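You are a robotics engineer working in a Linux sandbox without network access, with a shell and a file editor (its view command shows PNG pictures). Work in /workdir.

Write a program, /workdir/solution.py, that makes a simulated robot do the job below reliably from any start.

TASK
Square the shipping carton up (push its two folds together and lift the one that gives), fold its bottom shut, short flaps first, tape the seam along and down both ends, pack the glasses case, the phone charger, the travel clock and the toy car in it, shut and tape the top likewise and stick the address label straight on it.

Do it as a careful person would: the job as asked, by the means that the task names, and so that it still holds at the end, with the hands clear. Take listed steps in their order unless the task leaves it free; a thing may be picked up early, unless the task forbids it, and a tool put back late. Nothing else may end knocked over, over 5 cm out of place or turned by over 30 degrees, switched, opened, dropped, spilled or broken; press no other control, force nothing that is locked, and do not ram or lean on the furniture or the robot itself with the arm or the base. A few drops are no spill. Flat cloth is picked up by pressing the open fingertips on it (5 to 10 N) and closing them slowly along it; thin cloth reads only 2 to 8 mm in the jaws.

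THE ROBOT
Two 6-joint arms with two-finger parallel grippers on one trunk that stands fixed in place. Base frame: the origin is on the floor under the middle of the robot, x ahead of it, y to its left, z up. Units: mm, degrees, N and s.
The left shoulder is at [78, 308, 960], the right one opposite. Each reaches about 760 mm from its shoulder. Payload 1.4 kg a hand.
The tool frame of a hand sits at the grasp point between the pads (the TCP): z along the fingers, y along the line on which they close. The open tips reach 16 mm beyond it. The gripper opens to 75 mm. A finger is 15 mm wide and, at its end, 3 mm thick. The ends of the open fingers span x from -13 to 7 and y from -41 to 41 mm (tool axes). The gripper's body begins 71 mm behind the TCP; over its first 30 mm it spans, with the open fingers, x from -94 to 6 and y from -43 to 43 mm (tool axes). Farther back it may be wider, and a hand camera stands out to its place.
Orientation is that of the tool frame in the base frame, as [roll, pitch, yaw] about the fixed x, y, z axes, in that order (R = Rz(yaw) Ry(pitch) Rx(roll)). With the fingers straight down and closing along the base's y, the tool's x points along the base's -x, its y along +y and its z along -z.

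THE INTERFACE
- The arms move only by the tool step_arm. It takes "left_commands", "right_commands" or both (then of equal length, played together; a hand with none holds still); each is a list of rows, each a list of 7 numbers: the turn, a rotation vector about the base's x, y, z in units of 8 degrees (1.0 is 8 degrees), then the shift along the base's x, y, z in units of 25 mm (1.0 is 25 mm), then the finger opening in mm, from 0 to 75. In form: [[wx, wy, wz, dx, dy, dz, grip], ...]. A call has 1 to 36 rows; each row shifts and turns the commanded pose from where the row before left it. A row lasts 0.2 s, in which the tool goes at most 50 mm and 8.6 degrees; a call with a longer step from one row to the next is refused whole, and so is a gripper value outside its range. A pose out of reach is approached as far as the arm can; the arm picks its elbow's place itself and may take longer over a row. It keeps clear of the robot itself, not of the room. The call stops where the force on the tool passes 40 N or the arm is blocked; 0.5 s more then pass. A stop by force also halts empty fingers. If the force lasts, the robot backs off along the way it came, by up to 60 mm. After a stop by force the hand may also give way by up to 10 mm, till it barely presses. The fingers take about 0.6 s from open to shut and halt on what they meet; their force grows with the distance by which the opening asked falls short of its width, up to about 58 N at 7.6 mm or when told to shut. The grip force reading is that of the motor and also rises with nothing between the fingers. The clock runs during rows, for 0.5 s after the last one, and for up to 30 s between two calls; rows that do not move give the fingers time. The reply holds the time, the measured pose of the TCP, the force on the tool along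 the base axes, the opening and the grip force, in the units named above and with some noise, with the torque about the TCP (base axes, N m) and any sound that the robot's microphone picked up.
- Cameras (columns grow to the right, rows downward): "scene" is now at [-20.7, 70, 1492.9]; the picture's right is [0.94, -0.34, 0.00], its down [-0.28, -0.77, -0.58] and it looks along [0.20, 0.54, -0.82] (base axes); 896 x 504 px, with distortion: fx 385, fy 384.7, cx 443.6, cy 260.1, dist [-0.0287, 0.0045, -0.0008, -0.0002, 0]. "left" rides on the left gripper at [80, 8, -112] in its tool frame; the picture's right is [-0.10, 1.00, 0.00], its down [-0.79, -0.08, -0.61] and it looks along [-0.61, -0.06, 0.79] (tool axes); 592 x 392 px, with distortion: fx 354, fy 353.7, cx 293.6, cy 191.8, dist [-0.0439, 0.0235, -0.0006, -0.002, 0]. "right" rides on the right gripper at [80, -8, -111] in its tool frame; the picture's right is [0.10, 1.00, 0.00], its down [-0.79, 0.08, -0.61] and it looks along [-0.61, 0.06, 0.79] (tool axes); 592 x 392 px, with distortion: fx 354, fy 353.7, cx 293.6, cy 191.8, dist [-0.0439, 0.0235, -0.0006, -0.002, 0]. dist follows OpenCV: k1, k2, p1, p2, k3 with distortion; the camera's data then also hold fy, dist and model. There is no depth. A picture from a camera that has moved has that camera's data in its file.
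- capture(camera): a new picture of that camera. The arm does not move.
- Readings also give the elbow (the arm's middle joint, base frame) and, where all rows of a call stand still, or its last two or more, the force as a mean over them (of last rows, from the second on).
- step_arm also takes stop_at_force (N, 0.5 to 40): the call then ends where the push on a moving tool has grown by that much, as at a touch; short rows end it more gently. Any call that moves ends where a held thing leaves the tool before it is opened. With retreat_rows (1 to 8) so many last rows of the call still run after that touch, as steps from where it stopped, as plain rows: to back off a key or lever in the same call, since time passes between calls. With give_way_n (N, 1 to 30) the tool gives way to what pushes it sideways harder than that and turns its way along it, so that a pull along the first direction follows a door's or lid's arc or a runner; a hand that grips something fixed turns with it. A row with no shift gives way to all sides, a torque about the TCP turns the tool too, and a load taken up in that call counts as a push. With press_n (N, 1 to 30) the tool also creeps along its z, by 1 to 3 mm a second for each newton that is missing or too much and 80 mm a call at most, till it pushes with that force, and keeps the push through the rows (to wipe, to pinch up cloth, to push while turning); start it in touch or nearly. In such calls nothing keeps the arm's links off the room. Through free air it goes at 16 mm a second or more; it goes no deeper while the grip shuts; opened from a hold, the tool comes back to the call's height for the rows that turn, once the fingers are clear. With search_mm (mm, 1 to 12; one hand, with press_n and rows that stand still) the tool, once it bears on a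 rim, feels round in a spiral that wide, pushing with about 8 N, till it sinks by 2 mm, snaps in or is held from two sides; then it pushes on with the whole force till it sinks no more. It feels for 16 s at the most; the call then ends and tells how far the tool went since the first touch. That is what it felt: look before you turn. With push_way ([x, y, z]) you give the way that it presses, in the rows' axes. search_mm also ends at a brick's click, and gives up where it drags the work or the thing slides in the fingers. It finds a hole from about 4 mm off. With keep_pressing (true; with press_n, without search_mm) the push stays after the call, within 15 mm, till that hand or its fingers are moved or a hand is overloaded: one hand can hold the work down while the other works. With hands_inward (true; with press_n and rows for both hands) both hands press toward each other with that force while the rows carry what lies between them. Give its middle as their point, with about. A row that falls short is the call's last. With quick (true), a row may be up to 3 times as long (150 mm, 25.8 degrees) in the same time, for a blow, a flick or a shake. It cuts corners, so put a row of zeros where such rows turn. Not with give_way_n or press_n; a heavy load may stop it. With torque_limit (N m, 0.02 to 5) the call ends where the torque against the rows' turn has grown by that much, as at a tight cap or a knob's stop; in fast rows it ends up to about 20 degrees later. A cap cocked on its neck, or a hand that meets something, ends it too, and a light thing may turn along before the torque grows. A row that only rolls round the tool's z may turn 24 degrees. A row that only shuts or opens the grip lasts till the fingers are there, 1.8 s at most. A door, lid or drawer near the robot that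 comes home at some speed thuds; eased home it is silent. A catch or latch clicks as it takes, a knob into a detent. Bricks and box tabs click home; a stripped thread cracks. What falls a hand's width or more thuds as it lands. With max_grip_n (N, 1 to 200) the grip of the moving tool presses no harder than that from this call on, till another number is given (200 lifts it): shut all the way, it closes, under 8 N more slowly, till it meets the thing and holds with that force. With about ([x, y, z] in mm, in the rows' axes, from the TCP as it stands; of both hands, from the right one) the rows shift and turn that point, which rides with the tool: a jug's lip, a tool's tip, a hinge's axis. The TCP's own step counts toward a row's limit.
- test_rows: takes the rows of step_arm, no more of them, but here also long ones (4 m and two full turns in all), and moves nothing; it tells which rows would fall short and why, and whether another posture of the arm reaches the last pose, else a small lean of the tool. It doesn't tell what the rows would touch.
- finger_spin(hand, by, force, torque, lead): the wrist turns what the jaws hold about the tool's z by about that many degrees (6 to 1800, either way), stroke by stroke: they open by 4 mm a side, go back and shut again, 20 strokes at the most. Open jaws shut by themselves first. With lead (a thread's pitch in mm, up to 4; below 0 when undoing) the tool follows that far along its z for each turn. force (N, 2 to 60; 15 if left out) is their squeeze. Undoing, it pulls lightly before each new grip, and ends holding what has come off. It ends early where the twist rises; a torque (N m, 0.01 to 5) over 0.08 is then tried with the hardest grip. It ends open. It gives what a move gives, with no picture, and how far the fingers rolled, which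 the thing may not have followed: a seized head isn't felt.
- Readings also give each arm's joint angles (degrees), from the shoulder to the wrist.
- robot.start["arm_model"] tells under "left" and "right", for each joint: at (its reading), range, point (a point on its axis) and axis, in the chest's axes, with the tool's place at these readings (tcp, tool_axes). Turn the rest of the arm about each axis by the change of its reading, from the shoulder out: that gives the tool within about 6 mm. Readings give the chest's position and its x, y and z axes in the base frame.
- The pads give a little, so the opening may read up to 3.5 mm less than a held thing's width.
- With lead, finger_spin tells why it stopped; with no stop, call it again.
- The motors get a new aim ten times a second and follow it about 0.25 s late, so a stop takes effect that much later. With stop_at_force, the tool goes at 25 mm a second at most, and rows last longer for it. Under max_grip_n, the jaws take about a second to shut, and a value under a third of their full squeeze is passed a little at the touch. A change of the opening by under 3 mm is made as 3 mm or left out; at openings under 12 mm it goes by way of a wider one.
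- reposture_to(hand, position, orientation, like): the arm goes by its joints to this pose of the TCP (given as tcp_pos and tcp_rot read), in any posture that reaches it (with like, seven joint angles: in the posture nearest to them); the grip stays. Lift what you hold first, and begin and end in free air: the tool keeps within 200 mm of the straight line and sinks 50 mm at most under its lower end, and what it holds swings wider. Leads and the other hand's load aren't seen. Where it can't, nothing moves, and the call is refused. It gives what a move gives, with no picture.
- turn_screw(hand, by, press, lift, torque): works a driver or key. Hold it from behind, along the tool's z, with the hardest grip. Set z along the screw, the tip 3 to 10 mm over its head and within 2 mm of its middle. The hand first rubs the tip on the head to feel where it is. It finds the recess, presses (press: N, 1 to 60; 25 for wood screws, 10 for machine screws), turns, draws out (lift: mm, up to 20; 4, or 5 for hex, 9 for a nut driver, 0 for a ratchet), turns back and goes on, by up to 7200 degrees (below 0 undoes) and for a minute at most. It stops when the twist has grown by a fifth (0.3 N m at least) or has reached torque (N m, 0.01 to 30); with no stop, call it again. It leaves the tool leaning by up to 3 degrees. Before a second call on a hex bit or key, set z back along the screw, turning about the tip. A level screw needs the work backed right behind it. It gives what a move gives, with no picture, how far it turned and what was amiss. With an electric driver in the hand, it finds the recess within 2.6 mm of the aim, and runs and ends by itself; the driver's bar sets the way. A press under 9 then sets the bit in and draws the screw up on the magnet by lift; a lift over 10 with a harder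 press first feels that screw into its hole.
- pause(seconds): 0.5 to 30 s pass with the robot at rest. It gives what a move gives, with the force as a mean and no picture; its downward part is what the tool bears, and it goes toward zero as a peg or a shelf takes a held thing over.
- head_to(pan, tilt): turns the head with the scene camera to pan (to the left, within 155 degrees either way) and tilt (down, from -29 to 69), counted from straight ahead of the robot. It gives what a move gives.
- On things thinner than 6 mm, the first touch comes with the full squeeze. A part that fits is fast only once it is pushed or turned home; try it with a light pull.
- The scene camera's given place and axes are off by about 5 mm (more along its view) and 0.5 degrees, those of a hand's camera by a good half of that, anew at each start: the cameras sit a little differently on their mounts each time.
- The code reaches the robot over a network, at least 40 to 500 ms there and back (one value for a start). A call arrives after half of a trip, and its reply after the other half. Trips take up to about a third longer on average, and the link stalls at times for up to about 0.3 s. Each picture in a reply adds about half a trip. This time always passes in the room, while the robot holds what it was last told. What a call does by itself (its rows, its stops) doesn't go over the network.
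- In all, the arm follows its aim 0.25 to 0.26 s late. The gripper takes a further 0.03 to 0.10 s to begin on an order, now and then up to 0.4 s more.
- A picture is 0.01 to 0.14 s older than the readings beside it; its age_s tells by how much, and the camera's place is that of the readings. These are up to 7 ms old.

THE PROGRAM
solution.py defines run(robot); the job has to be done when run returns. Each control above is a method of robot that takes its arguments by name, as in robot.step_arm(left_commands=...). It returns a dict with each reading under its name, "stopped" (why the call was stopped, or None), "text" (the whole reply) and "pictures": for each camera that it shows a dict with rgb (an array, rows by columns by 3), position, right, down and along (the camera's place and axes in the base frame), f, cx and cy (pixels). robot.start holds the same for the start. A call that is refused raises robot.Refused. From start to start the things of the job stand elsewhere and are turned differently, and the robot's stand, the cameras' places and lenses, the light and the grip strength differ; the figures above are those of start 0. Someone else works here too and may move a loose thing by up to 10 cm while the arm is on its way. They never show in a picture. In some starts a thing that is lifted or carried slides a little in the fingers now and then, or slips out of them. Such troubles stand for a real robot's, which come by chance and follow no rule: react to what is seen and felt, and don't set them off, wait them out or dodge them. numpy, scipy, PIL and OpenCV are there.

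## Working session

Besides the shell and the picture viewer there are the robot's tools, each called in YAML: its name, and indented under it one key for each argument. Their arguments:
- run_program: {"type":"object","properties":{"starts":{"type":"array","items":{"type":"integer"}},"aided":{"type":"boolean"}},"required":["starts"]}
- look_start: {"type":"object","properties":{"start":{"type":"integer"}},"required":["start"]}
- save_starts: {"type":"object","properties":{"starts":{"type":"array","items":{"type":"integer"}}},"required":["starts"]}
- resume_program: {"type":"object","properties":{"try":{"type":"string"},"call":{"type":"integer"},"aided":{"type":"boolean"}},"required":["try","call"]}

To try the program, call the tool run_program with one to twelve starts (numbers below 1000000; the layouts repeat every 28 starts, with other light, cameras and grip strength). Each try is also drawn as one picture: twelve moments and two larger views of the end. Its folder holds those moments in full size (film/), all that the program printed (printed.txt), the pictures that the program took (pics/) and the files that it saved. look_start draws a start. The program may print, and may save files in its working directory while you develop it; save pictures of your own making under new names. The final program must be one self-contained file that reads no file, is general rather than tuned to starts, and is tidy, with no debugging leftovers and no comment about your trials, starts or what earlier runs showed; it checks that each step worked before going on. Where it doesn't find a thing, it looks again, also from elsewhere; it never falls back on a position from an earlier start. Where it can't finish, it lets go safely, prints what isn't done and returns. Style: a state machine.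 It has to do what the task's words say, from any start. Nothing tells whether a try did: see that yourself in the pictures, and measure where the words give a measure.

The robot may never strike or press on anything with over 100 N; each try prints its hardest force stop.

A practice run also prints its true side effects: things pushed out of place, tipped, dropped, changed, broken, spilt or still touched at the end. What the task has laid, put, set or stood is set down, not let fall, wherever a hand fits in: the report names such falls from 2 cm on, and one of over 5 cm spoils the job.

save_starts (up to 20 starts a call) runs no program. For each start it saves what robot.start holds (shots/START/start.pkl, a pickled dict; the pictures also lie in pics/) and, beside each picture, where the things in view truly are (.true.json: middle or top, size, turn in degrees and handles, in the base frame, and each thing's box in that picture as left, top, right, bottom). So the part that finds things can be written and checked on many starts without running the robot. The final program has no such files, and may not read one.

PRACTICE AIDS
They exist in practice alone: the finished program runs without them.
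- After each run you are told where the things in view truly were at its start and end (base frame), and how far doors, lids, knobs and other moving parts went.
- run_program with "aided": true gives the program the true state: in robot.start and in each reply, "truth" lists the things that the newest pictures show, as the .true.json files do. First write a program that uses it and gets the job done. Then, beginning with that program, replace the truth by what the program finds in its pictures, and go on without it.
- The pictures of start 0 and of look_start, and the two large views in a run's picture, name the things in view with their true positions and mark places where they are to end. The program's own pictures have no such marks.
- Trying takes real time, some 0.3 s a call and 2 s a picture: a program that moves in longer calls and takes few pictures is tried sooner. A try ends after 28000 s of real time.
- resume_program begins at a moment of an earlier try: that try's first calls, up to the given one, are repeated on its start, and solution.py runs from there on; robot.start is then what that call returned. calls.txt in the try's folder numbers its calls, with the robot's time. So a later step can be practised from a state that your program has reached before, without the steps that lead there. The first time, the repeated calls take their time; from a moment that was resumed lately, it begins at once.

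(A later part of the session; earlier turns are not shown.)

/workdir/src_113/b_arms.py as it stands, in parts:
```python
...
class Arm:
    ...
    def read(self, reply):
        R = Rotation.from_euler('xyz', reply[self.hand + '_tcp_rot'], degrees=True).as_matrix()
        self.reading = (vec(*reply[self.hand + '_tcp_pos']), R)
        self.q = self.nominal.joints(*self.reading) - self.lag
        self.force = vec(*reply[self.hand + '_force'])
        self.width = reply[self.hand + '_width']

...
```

View /workdir/runs/113_start118/film.png

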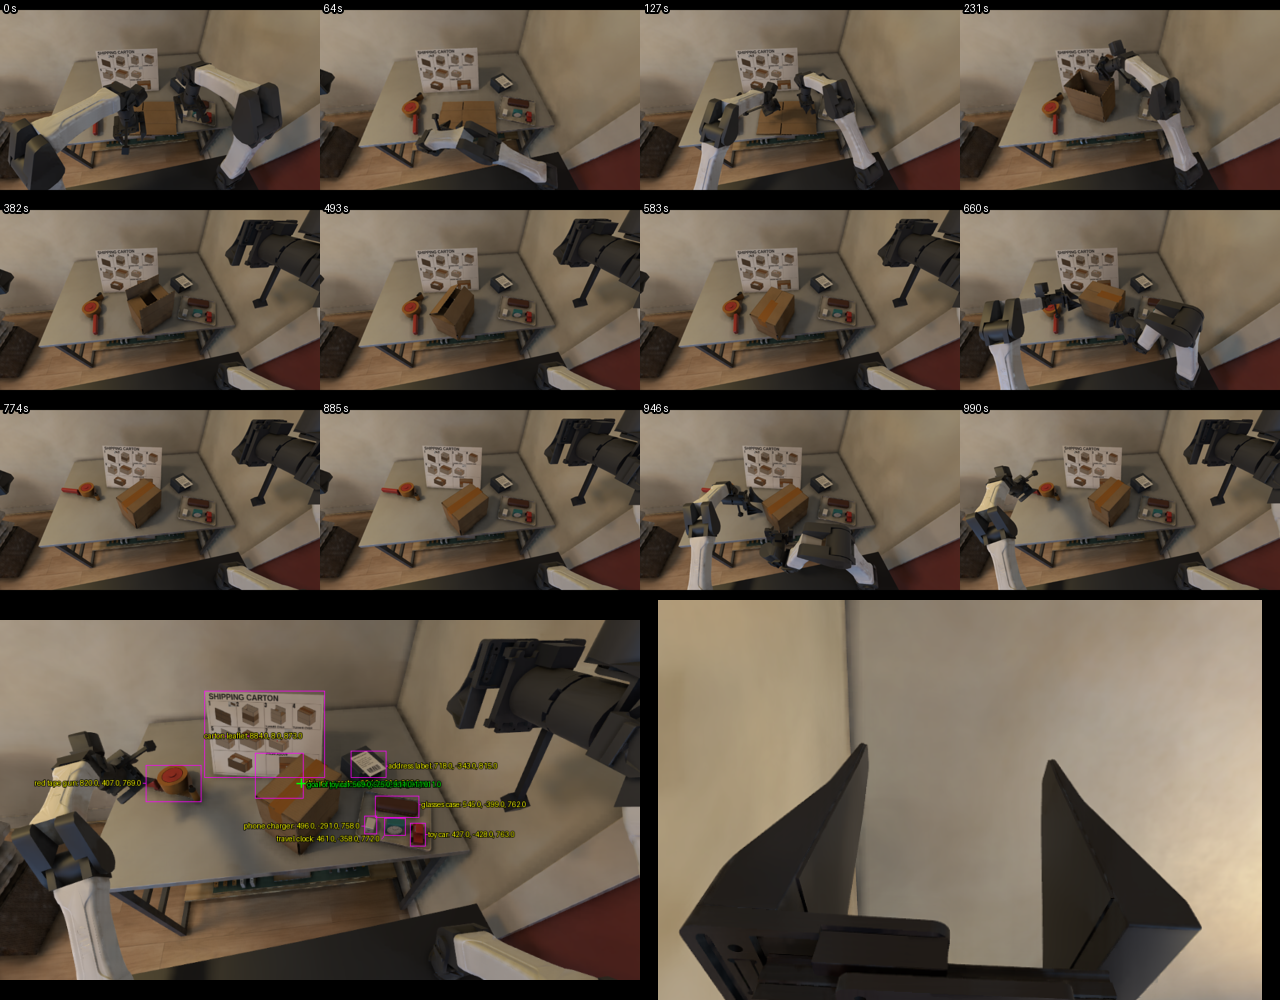

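```bash
cd /workdir && grep -H "SETBACK.*left the tool" runs/0[6-9]*/log.txt runs/1*/log.txt | sed 's/SETBACK the arm was stopped//; s/the held thing left the tool; the commanded pose is now the measured one//' | cut -c1-170; grep -n "^ *27[6-9]\|^ *28[01]" runs/113_start118/calls.txt | cut -c1-400; ls runs/113_start118/ | grep -v "^s0" | head -20; grep -h "handle" runs/113_start118/log.txt runs/109_start105/log.txt runs/105_start94/log.txt | tr '\n' ' '
```

```text
runs/079_start29/log.txt: (stopped in row 3 (right hand): ) ['pack', 'go']
runs/079_start36/log.txt: (stopped in row 6 (left hand): ) ['tape', 'take_gun', 'go']
runs/079_start36/log.txt: (stopped in row 7 (left hand): ) ['tape', 'put_back', 'go']
runs/082_start31/log.txt: (stopped in row 8 (left hand): ) ['fold_long_flaps', 'perform', 'insist', 'go']
runs/083_start31/log.txt: (stopped in row 3 (right hand): ) ['fold_long_flaps', 'perform', 'insist', 'go']
runs/084_start31/log.txt: (stopped in row 3 (right hand): ) ['fold_long_flaps', 'perform', 'insist', 'go']
runs/085_start31/log.txt: (stopped in row 1 (right hand): ) ['fold_long_flaps', 'perform', 'insist', 'go']
runs/091_start41/log.txt: (stopped in row 1 (right hand): ) ['fold_short_flaps', 'perform', 'insist', 'go']
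runs/091_start43/log.txt: (stopped in row 3 (right hand): ) ['pack', 'go']
runs/091_start44/log.txt: (stopped in row 6 (left hand): ) ['tape', 'take_gun', 'go']
runs/091_start44/log.txt: (stopped in row 1 (right hand): ) ['pack', 'approach', 'travel', 'follow', 'go']
runs/091_start45/log.txt: (stopped in row 7 (left hand): ) ['tape', 'take_gun', 'go']
runs/091_start49/log.txt: (stopped in row 20 (left hand): ) ['tape', 'put_back', 'approach', 'travel', 'follow', 'go']
runs/091_start50/log.txt: (stopped in row 5 (right hand): ) ['pack', 'approach', 'travel', 'follow', 'go']
runs/091_start51/log.txt: (stopped in row 14 (left hand): ) ['tip_over', 'perform', 'go']
runs/091_start51/log.txt: (stopped in row 8 (right hand): ) ['pack', 'approach', 'travel', 'follow', 'go']
runs/091_start51/log.txt: (stopped in row 6 (right hand): ) ['pack', 'approach', 'travel', 'follow', 'go']
runs/094_start59/log.txt: (stopped in row 1 (right hand): ) ['fold_long_flaps', 'perform', 'insist', 'go']
runs/094_start60/log.txt: (stopped in row 2 (left hand): ) ['fold_short_flaps', 'perform', 'insist', 'go']
runs/094_start63/log.txt: (stopped in row 9 (left hand): ) ['tape', 'begin', 'approach', 'travel', 'travel', 'follow', 'go']
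runs/095_start68/log.txt: (stopped in row 6 (right hand): ) ['pack', 'go']
runs/095_start68/log.txt: (stopped in row 7 (left hand): ) ['tape', 'begin', 'approach', 'travel', 'travel', 'follow', 'go']
runs/095_start74/log.txt: (stopped in row 7 (right hand): ) ['pack', 'go']
runs/095_start76/log.txt: (stopped in row 7 (left hand): ) ['tape', 'begin', 'approach', 'travel', 'travel', 'follow', 'go']
runs/095_start76/log.txt: (stopped in row 9 (right hand): ) ['pack', 'go']
runs/095_start76/log.txt: (stopped in row 7 (right hand): ) ['pack', 'go']
runs/100_start82/log.txt: (stopped in row 9 (left hand): ) ['tape', 'put_back', 'go']
runs/105_start94/log.txt: (stopped in row 19 (left hand): ) ['tape', 'put_back', 'approach', 'travel', 'follow', 'go']
runs/109_start105/log.txt: (stopped in row 20 (left hand): ) ['tape', 'put_back', 'approach', 'travel', 'follow', 'go']
runs/113_start117/log.txt: (stopped in row 14 (right hand): ) ['tip_over', 'perform', 'go']
runs/113_start118/log.txt: (stopped in row 12 (left hand): ) ['tape', 'put_back', 'approach', 'travel', 'follow', 'go']
runs/113_start119/log.txt: (stopped in row 14 (left hand): ) ['tip_over', 'make_room', 'shift_carton', 'perform', 'go']
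276:276 740.6 s step_arm
277:277 743.2 s step_arm
278:278 746.7 s step_arm
279:279 749.6 s step_arm
280:280 750.5 s reposture_to
281:281 752.0 s step_arm
calls.txt
film
film.png
log.txt
pics
printed.txt
settle.txt
shots.pkl
solution.py
  handle 5.1   handle 5.2   handle 4.7   handle 4.6   handle 6.1   handle 6.2   handle 6.6   handle 6.5   handle 6.3   handle 6.2   handle 6.0   handle 5.9   handle 6.1   handle 6.1   handle 7.1   handle 6.9   handle 6.5   handle 6.6   handle 6.9   handle 7.0   handle 6.5   handle 6.8   handle 7.0   handle 6.9 
```

```bash
cd /workdir && n=$(grep -n "^== fold_short" runs/113_start124/log.txt | head -1 | cut -d: -f1); sed -n "$((n)),$((n+100))p" runs/113_start124/log.txt | grep -v "restate\| reco \| back " | cut -c1-170
```

```text
== fold_short_flaps 100 t 228.0 cpu 37.6
  plan l 25/23 [  2 -36   0   0   0] r 25/21 [12 53  0 -1  0]
106 perf l 0,-3,0 p0 w40 r 1,0,0 p0 w40  C=450,81,866/-125/90
  seen 108 (504 41 -124.8) S c90 [0 0 0 0] -> (501 41 -125.0) S c91 [0 0 0 0] 0.81 err [-12.   3.   1.] -0.0 
  seen 108 (504 41 -124.8) S c86 [0 0 0 0] -> (501 41 -125.0) S c91 [0 0 0 0] 0.81 err [-12.   3.   1.] -0.0 
  plan l 17/15 [12 36  0] r 18/17 [ 11 -22   0]
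113 insi l -3,-3,-1 p2 w75 r 2,4,1 p2 w75 lbf=3 rbf=5 rw=88 C=449,80,866/-125/90
114 insi l 0,2,0 p4 w75 r 0,0,2 p4 w75 lbf=12 rbf=15 rw=88 C=450,80,866/-125/90
115 insi l 2,6,3 p5 w75 r 1,0,2 p4 w75 lbf=20 rbf=29 rw=88 C=451,79,866/-125/90
116 insi l 0,4,2 p6 w75 r 2,0,1 p4 w75 lbf=22 rbf=31 rw=88 C=450,78,866/-125/90
117 insi l -6,-3,-4 p6 w75 r 3,0,1 p4 w75 lbf=51 rbf=46 rw=88 C=450,78,866/-125/90
118 insi l -5,0,-1 p5 w75 r 2,0,3 p4 w75 lbf=63 rbf=57 rw=88 C=450,78,866/-125/90
119 insi l -5,1,-1 p5 w75 r 4,2,-1 p4 w75 lbf=78 rbf=75 rw=88 C=450,78,866/-125/90
120 insi l -5,2,-2 p5 w75 r 5,2,-1 p4 w75 lbf=94 rbf=88 rw=88 C=450,78,866/-125/90
121 insi l -4,-1,4 p3 w60 r 4,1,1 p3 w60 lbf=122 rbf=118 rw=88 C=451,78,866/-125/90
122 insi l -3,-2,1 p4 w40 r 5,1,2 p3 w40 lbf=142 rbf=138 rw=88 C=452,80,866/-125/90
123 insi l -2,1,-3 p4 w30 r 1,-2,-5 p3 w30 lbf=154 rbf=152 rw=88 C=452,80,866/-125/90
124 insi l -3,1,-6 p3 w19 r -1,-3,-8 p3 w18 lbf=164 rbf=165 rw=87 C=451,81,866/-125/90
125 insi l -5,-1,-6 p2 w35 r 3,1,-3 p2 w34 lbf=153 rbf=148 rw=87 C=451,81,866/-125/90
126 insi l -3,-5,3 p0 w64 r 5,2,1 p0 w64 lbf=122 rbf=119 rw=87 C=452,82,866/-125/90
127 insi l 1,-3,4 p0 w75 r -1,-2,-4 p0 w75 lbf=94 rbf=94 rw=87 C=452,82,866/-126/90
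128 insi l 1,0,3 p0 w75 r -1,-1,-1 p0 w75 lbf=94 rbf=94 rw=87 C=452,82,866/-126/90
  seen 130 (501 41 -125.0) S c90 [89  0 89  0] -> (501 39 -126.1) S c88 [90  0 92  0] 0.92 err [-12.   4.   1.] -0.1 
  seen 130 (501 41 -125.0) S c91 [0 0 0 0] -> (501 39 -126.2) S c88 [0 0 0 0] 0.69 err [-12.   4.   1.] -0.2 
== fold_long_flaps 130 t 312.3 cpu 91.7
  plan l 25/24 [43 16  0] r 25/25 [44 10  0]
139 perf l -2,3,-5 p0 w75 r -2,3,-4 p0 w75 rbf=88 rw=87 C=460,26,866/-47/90
  seen 142 (505 72 -47.3) S c90 [90  0 92  0] -> (507 79 -45.6) S c86 [90  0 92  0] 0.89 err [-12.   3.   1.] 1.4 
  seen 142 (501 39 -126.1) S c90 [90  0 92  0] -> (526 84 -116.9) S c89 [90  0 92  0] 0.30 err [-2. 95.  1.] -69.9 
  plan l 13/8 [21 40  0] r 13/10 [27  0  0]
148 insi l 0,-1,-2 p0 w48 r -2,0,8 p0 w35 rbf=88 C=460,26,866/-47/90
149 insi l -3,0,-5 p2 w48 r 0,3,10 p2 w35 kbf=3 rbf=88 C=459,25,866/-47/90
150 insi l -2,3,-5 p5 w48 r 1,4,10 p5 w35 kbf=10 fbf=7 rbf=88 C=458,23,866/-46/90
151 insi l -1,5,-5 p7 w48 r 1,4,10 p6 w35 kbf=16 fbf=9 rbf=88 C=456,22,866/-46/90
152 insi l 2,7,-2 p7 w48 r 1,3,10 p5 w35 kbf=26 fbf=9 rbf=88 C=456,22,866/-46/90
153 insi l -3,3,-6 p8 w45 r 1,2,10 p3 w35 kbf=49 fbf=10 rbf=89 C=456,21,866/-46/90
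154 insi l -4,3,-9 p8 w39 r 0,1,9 p2 w35 kbf=69 fbf=8 C=456,21,866/-46/90
155 insi l -1,6,-7 p6 w28 r -2,0,8 p1 w35 kbf=85 fbf=5 C=456,22,866/-46/90
156 insi l 0,7,3 p7 w23 r -3,-1,8 p0 w35 fbf=3 C=456,22,866/-46/90
157 insi l 1,1,2 p0 w27 r -1,1,4 p0 w35 kbf=53 C=457,19,866/-46/90
158 insi l 0,1,-3 p0 w27 r -1,1,5 p0 w35 kbf=47 C=456,18,866/-46/90
159 insi l 0,1,-2 p0 w46 r -2,0,6 p0 w49 kbf=47 C=456,18,866/-46/90
160 insi l -6,-2,2 p0 w46 r -2,0,6 p0 w49  C=457,19,866/-46/90
161 insi l -3,3,1 p2 w46 r 2,6,12 p2 w49 ftf=3 C=455,17,866/-46/90
162 insi l -13,-7,1 p5 w46 r 11,16,13 p5 w49 ktf=-4 ftf=5 C=445,8,866/-46/90
163 insi l -13,-7,1 p5 w46 r 12,18,8 p6 w49 ktf=-4 ftf=5 C=445,8,866/-46/90
164 insi l -13,-7,1 p4 w46 r 9,17,2 p6 w49 ktf=-4 ftf=5 C=444,8,866/-46/90
165 insi l -12,-6,1 p3 w46 r 4,12,-7 p5 w46 ktf=-4 ftf=5 C=444,8,866/-46/90
166 insi l -12,-5,1 p2 w46 r -2,7,-12 p6 w38 ktf=-4 ftf=5 C=445,8,866/-46/90
167 insi l -10,-3,0 p1 w46 r -13,-4,-23 p6 w28 ktf=-3 ftf=4 C=446,9,866/-46/90
168 insi l -9,-2,1 p0 w46 r -12,-3,-13 p7 w22  C=447,10,866/-46/90
169 insi l -1,-2,1 p0 w46 r -3,1,1 p0 w25 kbf=55 C=450,13,866/-46/90
170 insi l -1,-1,-2 p0 w46 r -4,0,6 p0 w25 kbf=53 C=450,13,866/-46/90
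  seen 172 (507 79 -45.6) S c90 [90 46 90 46] -> (497 67 -45.9) S c86 [90 51 90 -1] 0.92 err [-11.   4.   1.] 0.1 
  seen 172 (507 79 -45.6) S c90 [90  0 92  0] -> (497 67 -45.9) S c86 [90  0 92  0] 0.70 err [-11.   4.   1.] 0.1 
SETBACK a long flap still stands up ['fold_long_flaps']
== recover 172 t 426.3 cpu 203.2
  seen 180 (497 67 -45.9) S c90 [90 51 90 -1] -> (497 67 -45.9) S c86 [90 51 90 -1] 0.92 err [-11.   5.   1.] 0.1 
== fold_long_flaps 180 t 435.5 cpu 203.9
  plan l 15/12 [28 34  0] r 15/12 [27  3  0]
185 insi l -1,0,2 p0 w48 r -1,-1,0 p0 w35 kbf=53 C=450,13,866/-46/90
186 insi l -4,-1,0 p2 w48 r 1,2,1 p2 w35 kbf=58 C=451,14,866/-46/90
187 insi l -14,-11,-1 p5 w48 r 11,12,7 p5 w34 kbf=53 C=461,24,866/-46/90
188 insi l -16,-11,-3 p6 w48 r 10,12,5 p5 w34 kbf=53 C=461,24,866/-46/90
189 insi l -17,-10,-4 p6 w48 r 9,12,5 p4 w34 kbf=53 C=461,24,866/-46/90
190 insi l -22,-9,-11 p5 w44 r 8,12,4 p3 w34 kbf=53 C=461,24,866/-46/90
191 insi l -25,-6,-19 p6 w38 r 8,11,4 p2 w35 kbf=65 C=461,29,866/-47/90
192 insi l -22,-2,-16 p6 w28 r 6,9,3 p1 w35 kbf=70 ktf=3 C=464,32,866/-47/90
193 insi l -22,0,-17 p7 w21 r 6,10,3 p0 w35 kbf=80 ktf=3 fbf=-3 C=467,35,866/-47/90
194 insi l -6,-4,1 p0 w27 r 7,9,4 p0 w35 kbf=46 fbf=-4 rbf=89 C=464,32,866/-51/89
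195 insi l 0,-3,1 p0 w27 r -2,2,-3 p0 w35 kbf=46 rbf=89 C=456,24,866/-45/90
196 insi l -3,-4,4 p0 w46 r -1,2,-2 p0 w48 kbf=48 rbf=89 C=457,26,866/-46/90
197 insi l -5,-1,24 p0 w46 r -1,2,-2 p0 w48 ktf=8 C=468,37,866/-46/90
198 insi l -4,2,21 p2 w46 r 5,7,3 p2 w48 ktf=6 C=465,34,866/-46/90
199 insi l -8,-3,22 p5 w46 r 9,13,6 p4 w48 fbf=3 ftf=5 C=461,30,866/-46/90
200 insi l -8,-3,22 p5 w46 r 8,12,7 p6 w48 fbf=11 ftf=5 C=461,30,866/-46/90
201 insi l -4,1,21 p4 w46 r 3,8,7 p6 w48 ktf=6 fbf=12 C=465,34,866/-46/90
202 insi l 1,5,19 p3 w46 r -4,1,-3 p5 w44 ktf=10 fbf=10 C=470,38,866/-46/90
203 insi l 5,9,17 p3 w46 r -11,-6,-12 p6 w37 ktf=14 fbf=4 C=474,43,866/-46/91
204 insi l 4,8,18 p4 w46 r -11,-6,-12 p6 w37 ktf=14 fbf=4 C=474,43,866/-46/91
205 insi l 3,7,18 p6 w46 r -11,-6,-12 p6 w37 ktf=14 fbf=4 C=474,43,866/-46/91
206 insi l 1,6,19 p7 w46 r -12,-8,-14 p6 w37 ktf=13 fbf=4 C=473,42,866/-46/91
207 insi l 2,5,19 p5 w46 r -20,-15,-22 p6 w28 ktf=12 C=471,40,866/-46/91
208 insi l 7,11,17 p0 w46 r -18,-14,-7 p7 w20 ktf=15 fbf=-7 ftf=-3 C=475,44,866/-46/91
209 insi l 2,0,17 p0 w46 r -10,-7,-23 p0 w24 kbf=76 fbf=-8 C=468,37,879/-47/95
210 insi l 2,-2,12 p0 w46 r -14,-11,-27 p0 w25 kbf=73 fbf=-12 C=460,30,916/-46/101
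  seen 212 (497 67 -45.9) S c90 [90 46 90 46] -> (462 89 -44.5) S c91 [90 86 90 86] 0.14 err [-201.   28.    1.] 71.5 
  seen 212 (497 67 -45.9) S c90 [90 51 90 -1] -> (541 48 -49.6) S c91 [90 33 90 -1] 0.21 err [-127.   -9.    1.] 66.4 
  seen 212 (497 67 -45.9) S c90 [90 46 90 46] -> (408 134 -4.9) S c94 [90 85 90 88] 0.19 err [-204.   51.    1.] 111.1 
  seen 212 (497 67 -45.9) S c90 [90 51 90 -1] -> (411 133 -5.9) S c92 [90 87 90 -1] 0.17 err [-204.   51.    1.] 110.1 
  seen 212 (497 67 -45.9) S c90 [90 46 90 46] -> (671 -26 -116.3) S c88 [90 53 90 -4] 0.94 err [-7.  5.  1.] -0.3 
  seen 212 (497 67 -45.9) S c90 [90 51 90 -1] -> (668 -25 -116.3) S c88 [90 52 90 -1] 0.94 err [-10.   5.   1.] -0.3 
SETBACK a long flap still stands up ['fold_long_flaps']
== recover 212 t 490.1 cpu 214.8
```

```bash
cd /workdir && n=$(grep -n "^== square_up" runs/113_start125/log.txt | head -1 | cut -d: -f1); sed -n "$((n)),$((n+62))p" runs/113_start125/log.txt | grep -v "restate\| reco \| back " | cut -c1-250
```

```text
== square_up 53 t 93.2 cpu 12.4
  plan l 25/25 [120   0   0   0 180] r 25/25 [120   0   0   0 180]
59 perf l -1,0,-3 p0 w0 r -1,0,-2 p0 w0 
  seen 61 (434 31 -103.8) L c2 [0 0 0 0] -> (428 35 -105.5) L c2 [0 0 0 0] 0.86  
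  seen 61 (382 35 -125.6) L c2 [0 0 0 0] -> (428 35 -105.6) L c2 [0 0 0 0] 0.86  
  plan l 16/10 [ 7 33 -8] r 25/24 [ 25   1  30 -13  16]
68 feel l -3,1,0 p4 w0 
  feel [-0.  -0.  -1.4]
69 squa l 2,-3,1 p0 w0 r -1,-1,0 p0 w75 
70 hold l 0,0,-1 p0 w0 
71 hold l -2,-4,-2 p13 w0 
72 swin r 2,-3,0 p4 w75 lw=21 rw=21
73 swin r 1,0,1 p1 w75 
74 squa r 1,0,0 p0 w75 
75 squa l -1,-1,-2 p0 w0 
76 hold l -1,1,-3 p0 w0 
81 hold l -1,-3,-1 p13 w0 lw=3 rw=3
82 swin r 3,0,4 p4 w75 lw=34 rw=34
84 swin r 2,-3,38 p3 w75 lw=135 rw=135
86 squa r 0,-1,2 p0 w75 lw=86 rw=86
87 squa l 3,-2,2 p0 w0 lw=85 rw=85
  seen 90 (444 92 -105.6) L c78 [0 0 0 0] -> (460 105 -105.3) L c85 [0 0 0 0] 0.82 err [-1.  7. -0.] 0.7 
  seen 90 (428 35 -105.6) L c2 [0 0 0 0] -> (440 41 -106.0) L c2 [0 0 0 0] 0.32 err [-1.  9. -0.] 0.0 
== tip_over 90 t 214.8 cpu 45.1
  plan l 19/9 [-44  -5   0 -13 -12]
96 perf l 1,0,7 p0 w40 rw=84 C=374,77,749/-67/4
  seen 100 (419 105 -61.5) L c85 [0 0 0 0] -> (397 113 -78.9) L c94 [0 0 0 0] 0.38  
  seen 100 (460 105 -105.3) L c85 [0 0 0 0] -> (443 155 -98.4) L c54 [0 0 0 0] 0.25  
  seen 100 (419 105 -61.5) L c85 [0 0 0 0] -> (313 117 -79.0) L c79 [0 0 0 0] 0.77  
  seen 100 (460 105 -105.3) L c85 [0 0 0 0] -> (355 133 -78.9) L c74 [0 0 0 0] 0.55  
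SETBACK the hands cannot shift the carton ['tip_over', 'make_room', 'shift_carton']
== recover 100 t 271.1 cpu 122.8
  seen 108 (313 117 -79.0) L c79 [0 0 0 0] -> (313 117 -79.1) L c79 [0 0 0 0] 0.78  
== tip_over 108 t 309.1 cpu 123.5
  plan r 4/-7 [ 26  35   0 -14 -14]
  >> 110 right hand out of reach, approached as far as the arm can: row 22 (row 22: the arm would meet the robot's body; short by 17.0 mm and 3.0 degrees)
SETBACK the arm was stopped (out of reach) ['tip_over', 'make_room', 'shift_carton', 'perform', 'begin', 'approach', 'travel', 'follow', 'go']
== recover 110 t 345.4 cpu 170.3
  seen 118 (313 117 -79.1) L c79 [0 0 0 0] -> (313 117 -79.0) L c79 [0 0 0 0] 0.77  
== tip_over 118 t 357.4 cpu 171.0
  plan r 4/-5 [ 31  36   0 -13 -11]
  >> 120 right hand out of reach, approached as far as the arm can: row 23 (row 23: the arm would meet the robot's body; short by 20.0 mm and 3.0 degrees)
SETBACK the arm was stopped (out of reach) ['tip_over', 'make_room', 'shift_carton', 'perform', 'begin', 'approach', 'travel', 'follow', 'go']
== recover 120 t 394.0 cpu 208.0
  seen 128 (313 117 -79.0) L c79 [0 0 0 0] -> (313 117 -79.0) L c79 [0 0 0 0] 0.78  
== tip_over 128 t 406.1 cpu 208.8
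```

```bash
cd /workdir && sed -n 1,37p src/f_moves.py; sed -n 1,20p runs/113_start124/log.txt | cut -c1-250; python3 dev/build.py RESUME='113_start124/s0130*' STOP=recover,tape FILM=insist,right STRICT=6; grep -n "FILM" dev/hooks.py | cut -c1-250
```

```text
# ---------------------------------------------------------------- how the hands may do each step
# Each function here gives, for one or both hands, the ways among which the planner chooses.

CAMERA_AT = vec(80, 0, -112)                     # in the tool's axes
CLEAR_SIGHT = unit(vec(-0.38, 0, 0.92))          # where a hand camera looks past the fingers
GENTLE = 20.0                                    # the grip on the goods
PIN = Z * -13                                    # the push that holds the flat carton down
SUPPLE = Q_HIGH - (0, 0, 15, 0, 0, 0)            # folded beyond this, an arm is too stiff to press with measure
SQUEEZE = 11.0                                   # with which the hands carry the carton between them
FACES = -1, 0.01, 1                              # by its sign, which way round a hand is held
INNER, OUTER = 1, -1                             # the fingers of a hand that stands astride a wall
# The stages of a way along which the carton is taken: the share of the way, and the lift.
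STAGES = (0, 0), (0, 10), (0.25, 10), (0.5, 10), (0.75, 10), (1, 10), (1, 0)
# The leading fingertip's way in creasing a short flap: inside the hinge, below it, and the jaws' opening.
DEEP_CREASE = (42, 25, 60), (32, 42, 40), (27, 44, 30), (18, 44, 19), (27, 44, 34)
SHALLOW_CREASE = (44, 18, 66), (42, 28, 58), (40, 33, 52), (38, 35, 48), (42, 28, 56)
# The stages of folding a long flap: its angle, the push that it takes, and the jaws' opening.
LONG_FOLD = ((0, 2, 48), (12, 5.5, 48), (22, 7.5, 48), (34, 7.5, 48),
             (46, 7.5, 44), (60, 8, 38), (75, 8, 28), (90, 9, 22))


def dragging(carton, goal, crosswise):
    """Both hands press on the flat carton and slide it."""
    clear = 30 + WIDTH * sin(carton.corner)

    def path(side, apart, across, lean, toward, roll):
        R = axes(leaning(heading(toward), lean), heading(toward + roll))
        spot = Z * 11 + (X * across * 3.5 + Y * side * apart * 0.7 if crosswise else Y * across - X * side * apart)
        begin, end = (at.centre + times(at.R, spot) for at in (carton, goal))
        pull = 3 * (end - begin) / (norm(end - begin)[..., None] + 10)
        stages = ((carton, begin + Z * clear, NONE), (carton, begin, Z * -6), (goal, end, pull - Z * 6),
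                  (goal, end, Z * -2), (goal, end + Z * clear, NONE))
        return [Aim(point, rot(Z, at.yaw - carton.yaw) @ R, TIP, push, 0) for at, point, push in stages]

    return {hand: Ways(partial(path, SIDE[hand]), (80, 120, 150), (-35, 0, 35), (0, 0, 40), (-70, 0, 70),
                       (90, 180, 270)) for hand in HANDS}

== look_round 0 t 0 cpu 0.5
  survey
== calibrate 6 t 16.0 cpu 7.3
  restate l [-2.  2.  1.] False
  restate r [ 0. -3.  0.] False
  shares 0 82 87
  found 53 clock 0.61 [-9.3  1.4] 2
  found 53 table 0.68 [-14.6  -0.6] 1
  found 53 car 0.74 [-12.7   0.1] 1
  found 53 case 0.68 [-9.2  0.8] 1
  found 53 gun 0.79 [-22.1  -1.5] 0
  found 53 label 0.86 [-8.1  2.9] 1
  found 53 leaflet 0.64 [-18.1   6.7] 2
  found 53 charger 0.86 [-10.5   1. ] 1
  found 53 tray 0.82 [ 1.  -2.5] 1
  found 53 feeder 0.66 [-8.2  2.3] 1
== square_up 53 t 87.2 cpu 11.9
  plan l 25/24 [119 -10   6  12 199] r 25/25 [120   0   0   0 180]
  restate l [0. 3. 0.] False
60 perf l -1,1,-6 p0 w0 r 1,0,-3 p0 w0 
42:    if max(map(len,P))>1 and 'follow' not in st and any(n in st for n in FILM):
50:        if FILM and any(n in st for n in FILM): [self.robot.capture(camera=c) for c in ('scene','right','left') if c=='scene' or c in FILM]
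```

resume_program:
  try: "113_start124"
  call: 130
  aided: true

```text
start 124: the program ran to its end; ended at 435 s after 86 calls; force stops 0; side effects: none; picture: runs/114_start124/film.png
truly, at the start (base frame, mm): glasses case middle [432.0, -372.0, 762.0], turned -94.0 degrees; shipping carton inside top [429.0, 78.0, 818.0], turned -117.0 degrees; phone charger middle [350.0, -285.0, 758.0], turned -100.0 degrees; travel clock middle [339.0, -360.0, 772.0], turned -91.0 degrees; toy car middle [330.0, -437.0, 763.0], turned -93.0 degrees; address label middle [554.0, -431.0, 815.0], turned -96.0 degrees; shipping carton back bottom flap middle [321.0, -35.0, 751.0], turned to 0.0 degrees (shut 90.0, open 0.0); shipping carton right bottom flap middle [309.0, -68.0, 744.0], turned to -0.0 degrees (shut 90.0, open 0.0); shipping carton front bottom flap middle [390.0, 98.0, 742.0], turned to 0.0 degrees (shut 90.0, open 0.0); shipping carton left bottom flap middle [410.0, 128.0, 748.0], turned to 0.0 degrees (shut 90.0, open 0.0); shipping carton back wall middle [400.0, -76.0, 751.0], turned to 178.0 degrees (shut 90.0, open 0.0); shipping carton right wall middle [384.0, -107.0, 744.0], turned to 2.0 degrees (shut 90.0, open 0.0); lost property tray middle [386.0, -367.0, 747.0], turned -96.0 degrees; shipping carton left wall middle [485.0, 89.0, 748.0], turned to 2.0 degrees (shut 90.0, open 0.0); shipping carton right top flap middle [460.0, -146.0, 744.0], turned to -0.0 degrees (shut 90.0, open 0.0); shipping carton back top flap middle [479.0, -117.0, 751.0], turned to 0.0 degrees (shut 90.0, open 0.0)
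truly, at the end (base frame, mm): shipping carton middle [457.0, 15.0, 866.0], turned -46.0 degrees; glasses case middle [432.0, -372.0, 762.0], turned -94.0 degrees; phone charger middle [350.0, -285.0, 758.0], turned -100.0 degrees; travel clock middle [339.0, -360.0, 772.0], turned -91.0 degrees; toy car middle [330.0, -437.0, 763.0], turned -93.0 degrees; address label middle [554.0, -431.0, 815.0], turned -96.0 degrees; shipping carton left bottom flap middle [463.0, 118.0, 913.0], turned to 89.9 degrees (shut 90.0, open 0.0)
truly, parts that move: shipping carton back bottom flap turns from 90 (shut) to 0 (open) degrees: 0 at the start, -1.4 to 90.3 on the way, 53.2 at the end; shipping carton right bottom flap turns from 90 (shut) to 0 (open) degrees: -0 at the start, -0.2 to 164.7 on the way, 90 at the end; shipping carton front bottom flap turns from 90 (shut) to 0 (open) degrees: 0 at the start, 0 to 90.3 on the way, 46.7 at the end; shipping carton left bottom flap turns from 90 (shut) to 0 (open) degrees: 0 at the start, -0.2 to 164.4 on the way, 89.9 at the end; shipping carton back wall turns from 90 (shut) to 0 (open) degrees: 178 at the start, 45 to 178 on the way, 92.6 at the end; shipping carton right wall turns from 90 (shut) to 0 (open) degrees: 2 at the start, 2 to 135 on the way, 87.4 at the end; shipping carton left wall turns from 90 (shut) to 0 (open) degrees: 2 at the start, 2 to 135 on the way, 87.4 at the end; shipping carton right top flap turns from 90 (shut) to 0 (open) degrees: -0 at the start, -0 to -0 on the way, -0 at the end
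```

```bash
cd /workdir && grep -v "restate" runs/114_start124/log.txt | cut -c1-150; grep -n "shares" dev/hooks.py | cut -c1-250; ls runs/114_start124/pics | tr '\n' ' '
```

```text
resumed 130 fold_long_flaps 0.3
== fold_long_flaps 130 t 0 cpu 0.5
  plan l 25/24 [43 16  0] r 25/25 [44 10  0]
139 perf l -2,2,-3 p0 w75 r -3,0,-2 p0 w75 rbf=92 rw=87 C=459,23,866/-47/90
  seen 142 (505 72 -47.3) S c90 [90  0 92  0] -> (505 76 -46.0) S c86 [90  0 92  0] 0.89 err [-13.   4.   1.] 1.0 
  seen 142 (501 39 -126.1) S c90 [90  0 92  0] -> (530 80 -114.1) S c88 [90  0 92  0] 0.29 err [ 2. 91.  1.] -67.1 
  plan l 13/8 [21 40  0] r 13/10 [27  2  0]
146 insi l 0,-1,-3 p0 w48 r -2,-1,3 p0 w35 rbf=92 rw=87 C=459,23,866/-47/90
149 insi l -1,0,-5 p2 w48 r 0,1,3 p2 w35 kbf=3 rbf=92 C=458,21,866/-47/90
152 insi l -2,2,-5 p5 w48 r 2,2,4 p5 w35 kbf=11 fbf=6 rbf=92 C=457,20,866/-46/90
155 insi l 1,5,-4 p7 w48 r 2,1,4 p6 w35 kbf=15 fbf=7 rbf=92 C=457,19,866/-46/90
158 insi l 1,6,-3 p7 w48 r 2,1,4 p5 w35 kbf=28 fbf=7 rbf=92 C=456,18,866/-46/90
161 insi l -2,3,-6 p8 w46 r 1,0,4 p4 w35 kbf=48 fbf=7 C=456,18,866/-46/90
164 insi l -3,3,-9 p8 w40 r 1,-1,4 p2 w35 kbf=69 fbf=7 C=455,18,866/-46/90
167 insi l -1,5,-8 p6 w28 r 0,-2,3 p1 w35 kbf=86 fbf=4 C=456,18,866/-46/90
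170 insi l 0,7,3 p7 w24 r -1,-2,2 p0 w35 fbf=3 C=456,18,866/-46/90
173 insi l 2,1,0 p0 w27 r -1,-2,0 p0 w35 kbf=57 C=458,17,866/-46/90
176 insi l 2,1,-2 p0 w27 r 0,-3,-2 p0 w35 kbf=49 C=458,16,866/-46/90
179 insi l -2,-1,-1 p0 w46 r -1,-2,-1 p0 w49 kbf=49 C=458,16,866/-46/90
182 insi l -6,-2,1 p0 w46 r -1,-2,-1 p0 w49  C=458,16,866/-46/90
185 insi l -3,1,1 p2 w46 r 2,2,8 p2 w49 fbf=4 ftf=4 C=456,14,866/-46/90
188 insi l -4,0,1 p5 w46 r 3,3,7 p5 w49 fbf=14 ftf=4 C=456,14,866/-46/90
191 insi l -5,-1,1 p6 w46 r 5,5,5 p7 w49 fbf=26 ftf=4 C=456,14,866/-46/90
194 insi l -5,0,1 p5 w46 r 3,3,5 p6 w49 fbf=34 ftf=3 C=456,14,866/-46/90
197 insi l -3,1,1 p3 w46 r 1,2,6 p6 w44 fbf=44 ftf=3 C=456,14,866/-46/90
200 insi l -2,2,1 p2 w46 r 4,5,2 p7 w38 fbf=60 ftf=3 C=456,14,866/-46/90
203 insi l -2,3,1 p1 w46 r 5,6,0 p6 w27 fbf=75 ftf=3 C=456,14,866/-46/90
206 insi l -3,2,1 p0 w46 r 3,3,-4 p7 w21 ftf=4 C=455,14,866/-46/90
209 insi l 1,-1,3 p0 w46 r 0,0,1 p0 w27 kbf=60 fbf=53 C=457,15,866/-46/90
212 insi l -1,0,-4 p0 w46 r -1,-1,1 p0 w27 kbf=53 fbf=47 C=457,15,866/-46/90
  seen 216 (505 76 -46.0) S c90 [90 46 90 46] -> (505 69 -46.0) S c87 [90 52 90 47] 0.95 err [-11.   4.   1.] 0.0 
  seen 216 (505 76 -46.0) S c90 [90  0 92  0] -> (504 69 -45.9) S c86 [90  0 92  0] 0.50 err [-12.   4.   1.] 0.1 
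== stop tape 216 434.5
77:    if len(cues)>5: say('  shares',*['%.0f'%(100*s) for s in np.percentile(r[1],(0,25,50))])
161_scene.json 161_scene.png 169_scene.json 169_scene.png 175_scene.json 175_scene.png 178_scene.json 178_scene.png 180_scene.json 180_scene.png 181_right.json 181_right.png 183_scene.json 183_scene.png 184_right.json 184_right.png 186_scene.json 186_scene.png 187_right.json 187_right.png 189_scene.json 189_scene.png 190_right.json 190_right.png 192_scene.json 192_scene.png 193_right.json 193_right.png 195_scene.json 195_scene.png 196_right.json 196_right.png 198_scene.json 198_scene.png 199_right.json 199_right.png 201_scene.json 201_scene.png 202_right.json 202_right.png 204_scene.json 204_scene.png 205_right.json 205_right.png 207_scene.json 207_scene.png 208_right.json 208_right.png 210_scene.json 210_scene.png 211_right.json 211_right.png 213_scene.json 213_scene.png 214_right.json 214_right.png 216_scene.json 216_scene.png 217_right.json 217_right.png 219_scene.json 219_scene.png 220_right.json 220_right.png 222_scene.json 222_scene.png 223_right.json 223_right.png 225_scene.json 225_scene.png 226_right.json 226_right.png 228_scene.json 228_scene.png 229_right.json 229_right.png 231_scene.json 231_scene.png 232_right.json 232_right.png 234_scene.json 234_scene.png 235_right.json 235_right.png 237_scene.json 237_scene.png 238_right.json 238_right.png 240_scene.json 240_scene.png 241_right.json 241_right.png 243_scene.json 243_scene.png 244_right.json 244_right.png 246_scene.json 246_scene.png 247_right.json 247_right.png 249_scene.json 249_scene.png 
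```

```bash
cd /workdir && sed -n '/^class Arm/,/^def find_route/p' src/b_arms.py | grep -v '^$'; cat > dev/lf.py <<'EOF'
import re,glob,sys
for run in sorted(sum((glob.glob('runs/%s_start*'%r) for r in sys.argv[1:]),[])):
    out=[]
    for seg in open(run+'/log.txt').read().split('== ')[1:]:
        if not seg.startswith('fold_long'): continue
        L=re.findall(r'insi l \S+,(\S+) p(\d+) w\d+ r \S+,(\S+) p(\d+) w(\d+)',seg)
        if not L: continue
        k=next((i for i,l in enumerate(L) if int(l[4])>44 and l[3]!='0' and i>8),None)
        out.append('L %s R %s%s'%(' '.join(l[0] for l in L[:3]),' '.join(l[2] for l in L[k-1:k+2]) if k else '?','X'*('SETBACK' in seg)))
    print(run[14:],' | '.join(out))
EOF
python3 dev/lf.py 105 109 113
```

```text
class Arm:
    """One arm's state, and the rows that bring its soft joints to an aim."""
    def __init__(self, hand, reply):
        self.hand = hand
        self.nominal = self.chain = Chain(hand)
        self.lag = np.zeros(6)
        self.load, self.free_bias = Load(), np.zeros(6)
        self.read(reply)
        self.grip = min(75, round(self.width))
        self.forget()
    def read(self, reply):
        R = Rotation.from_euler('xyz', reply[self.hand + '_tcp_rot'], degrees=True).as_matrix()
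        self.reading = (vec(*reply[self.hand + '_tcp_pos']), R)
        self.q = self.nominal.joints(*self.reading) - self.lag
        self.force = vec(*reply[self.hand + '_force'])
        self.width = reply[self.hand + '_width']
    def here(self, at=NONE):
        p, R = self.chain.pose(self.q)
        return Aim(p + R @ at, R, at)
    def joints(self, aim):
        return self.chain.joints(aim.tcp, aim.R)
    def posture(self, q):
        return Aim(*self.chain.pose(q))
    def balls(self, q, grip=None, load=None):
        balls, load = self.chain.balls(q, max(self.width, self.grip) if grip is None else grip), load or self.load
        if len(load.balls):
            balls = np.concatenate([balls, carried(load.balls, *self.chain.pose(q))], axis=-2)
        return balls
    def forget(self):
        """After a stop the robot commands about the pose that the tool has got to."""
        self.adrift = True
        self.aim = self.here()
        self.way = np.zeros(6)
        self.bias = np.zeros(6)
        self.command = self.nominal.pose(self.q + self.lag + self.give(self.q, self.load.wrench(self.aim.R)))
    def take_up(self, load):
        self.load, self.free_bias = load, self.bias
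    def let_go(self):
        self.load, self.bias = Load(), self.free_bias
    def give(self, q, wrench):
        """How far the joints yield when the tool exerts a wrench."""
        if not wrench.any():
            return np.zeros(6)
        return np.degrees(times(self.chain.jacobian(q), wrench) / 1000 / STIFFNESS)
    def rows_needed(self, aim, step, turn):
        return max(norm(aim.tcp - self.aim.tcp) / step, norm(rotvec(aim.R @ self.aim.R.T)) / turn,
                   norm(aim.push - self.aim.push) / 2.5, 1 if aim.grip is None else 1 + abs(aim.grip - self.grip) // 7)
    def rows_to(self, aim, count):
        old, old_grip, rows = self.aim, self.grip, []
        begin, swing = old.tcp + old.R @ aim.at, rotvec(aim.R @ old.R.T)
        last = self.joints(old)
        for s in np.arange(1, count + 1) / count:
            R = from_rotvec(swing * s) @ old.R
            q = self.chain.joints(begin + (aim.point - begin) * s - R @ aim.at, R)
            self.way = np.clip(self.way + (q - last) / 0.15, -1, 1)
            self.lag = np.clip(self.lag + q - last, -LASH, LASH)
            if aim.grip is not None:
                self.grip = old_grip + (aim.grip - old_grip) * s
            wrench = old.wrench + (aim.wrench - old.wrench) * s
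            wanted = q + self.lag + self.bias + SLACK * self.way + self.give(q, wrench + self.load.wrench(R))
            rows.append(self.row_to(*self.nominal.pose(np.clip(wanted, Q_LOW, Q_HIGH))))
            last = q
        self.aim = replace(aim, grip=None)
        return rows
    def row_to(self, p, R):
        shift, swing = p - self.command[0], rotvec(R @ self.command[1].T)
        share = min(1.0, 49 / max(norm(shift), 1e-9), 8.5 / max(norm(swing), 1e-9))
        self.command = (self.command[0] + shift * share, from_rotvec(swing * share) @ self.command[1])
        return [float(value) for value in (*swing * share / 8, *shift * share / 25, np.clip(self.grip, 0, 75))]
    def take_back(self, rows):
        """Strike rows that were not run from the command."""
        p, R = self.command
        for row in rows[::-1]:
            p, R = p - 25 * vec(*row[3:6]), from_rotvec(-8 * vec(*row[:3])) @ R
        self.forget()
        self.command = p, R
    def correct(self):
        """Shift the command by what the joints have missed, and by their slack where they must turn back."""
        miss = self.joints(self.aim) - self.q
        way = np.sign(miss) * (abs(miss) > 0.06)
        self.bias = np.clip(self.bias + miss * abs(way), -2.0, 2.0)
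        self.way = np.where(way * self.way < 0, 0.5 * way, self.way)
    def miss(self):
        return self.here(self.aim.at).point - self.aim.point
    def lack(self):
        """How far the tool has stayed behind in the way that it pushes."""
        return -dot(self.miss(), self.aim.push) / max(norm(self.aim.push), 1e-9)
    def is_there(self, tolerance):
        return max(norm(self.miss()), norm(rotvec(self.aim.R @ self.here().R.T))) < tolerance
def joint_room(q):
    """By how much the joint nearest to its end stays clear of it."""
    return np.minimum(q - Q_LOW, Q_HIGH - q).min(axis=-1)
def joint_line(a, b, step):
    return np.linspace(a, b, max(2, math.ceil(abs(b - a).max() / step) + 1))
def find_route(start, goal, is_free, clearance):
100 L -1 -1 -1 R 0 2 2 | L 3 2 3 R 0 0 -1
101 L -1 -1 0 R 0 4 3 | L 6 5 5 R -2 1 1
90 L -2 -2 -1 R 0 1 1 | L -4 -6 -6 R -2 2 1
91 
92 L 3 3 3 R 0 4 3 | L 5 3 4 R -2 2 2
93 L 0 -1 0 R 0 5 4 | L 6 6 6 R -2 1 1
94 L -2 -2 -1 R 2 6 5 | L 2 -6 -6 R -2 0 0
95 L 0 -3 -2 R 1 8 8 | L -2 -3 -3 R -3 2 1
96 L -2 -3 -3 R -1 3 3 | L -2 -3 -3 R 1 1 1
97 L 0 -1 0 R -2 3 3
98 L 2 3 4 R -1 5 4 | L 0 -2 -2 R -2 4 3
99 L 0 1 1 R 0 5 4 | L 1 -1 -1 R 0 4 3
102 L -2 -2 -2 R -1 3 2 | L 2 1 0 R -2 4 3
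103 L -7 -5 -4 R 1 5 5 | L 3 3 0 R ?X | L -4 -3 0 R ?X | L -2 -3 0 R ?X
104 L 3 3 3 R -1 6 5 | L -3 -5 -5 R 0 2 1
105 L -3 -2 -2 R 0 6 5 | L 2 -3 -3 R -1 2 2
106 
107 L -2 0 0 R 1 3 2 | L 3 1 1 R 0 2 2
108 L 3 4 3 R 3 8 8 | L 4 3 3 R 0 3 3
109 L -4 -3 -2 R 0 2 2 | L -5 -6 -5 R -3 2 1
110 L -1 -1 1 R 1 9 8 | L -4 -2 -2 R 0 2 2
111 L -2 -2 -1 R 1 7 6 | L -3 -4 -4 R 0 3 3
112 
113 L -4 -4 -4 R 4 3 2 | L -1 0 -1 R -2 3 2
114 L -3 -3 -2 R -1 5 4 | L 2 -3 -2 R 0 3 3
115 L 0 -1 -2 R 2 8 7 | L -2 -1 -1 R 2 7 7
116 L 0 1 1 R -2 4 3 | L 3 3 4 R 2 7 7
117 L -1 -1 -1 R 4 5 5 | L -3 -3 -4 R 1 2 2
118 L 7 7 8 R -1 6 5
119 L -1 -1 -1 R -2 7 6 | L 5 1 1 R 0 6 6
120 L -1 -2 -1 R -2 5 4 | L 1 -2 -2 R 5 10 10
121 L -3 -4 -2 R -4 2 1 | L -1 -3 -2 R -2 2 2
122 L -2 -3 -2 R 3 7 6 | L 9 8 8 R -1 5 4
123 L 2 2 3 R 1 7 6 | L -2 -3 -3 R -2 3 3
124 L -2 -5 -5 R 6 12 13X | L 2 0 -1 R -2 3 6X | L 1 0 1 R 6 8 9X | L 1 3 5 R -1 3 5X | L 1 3 3 R 0 7 7X | L 0 1 3 R 3 8 9X
125 
```

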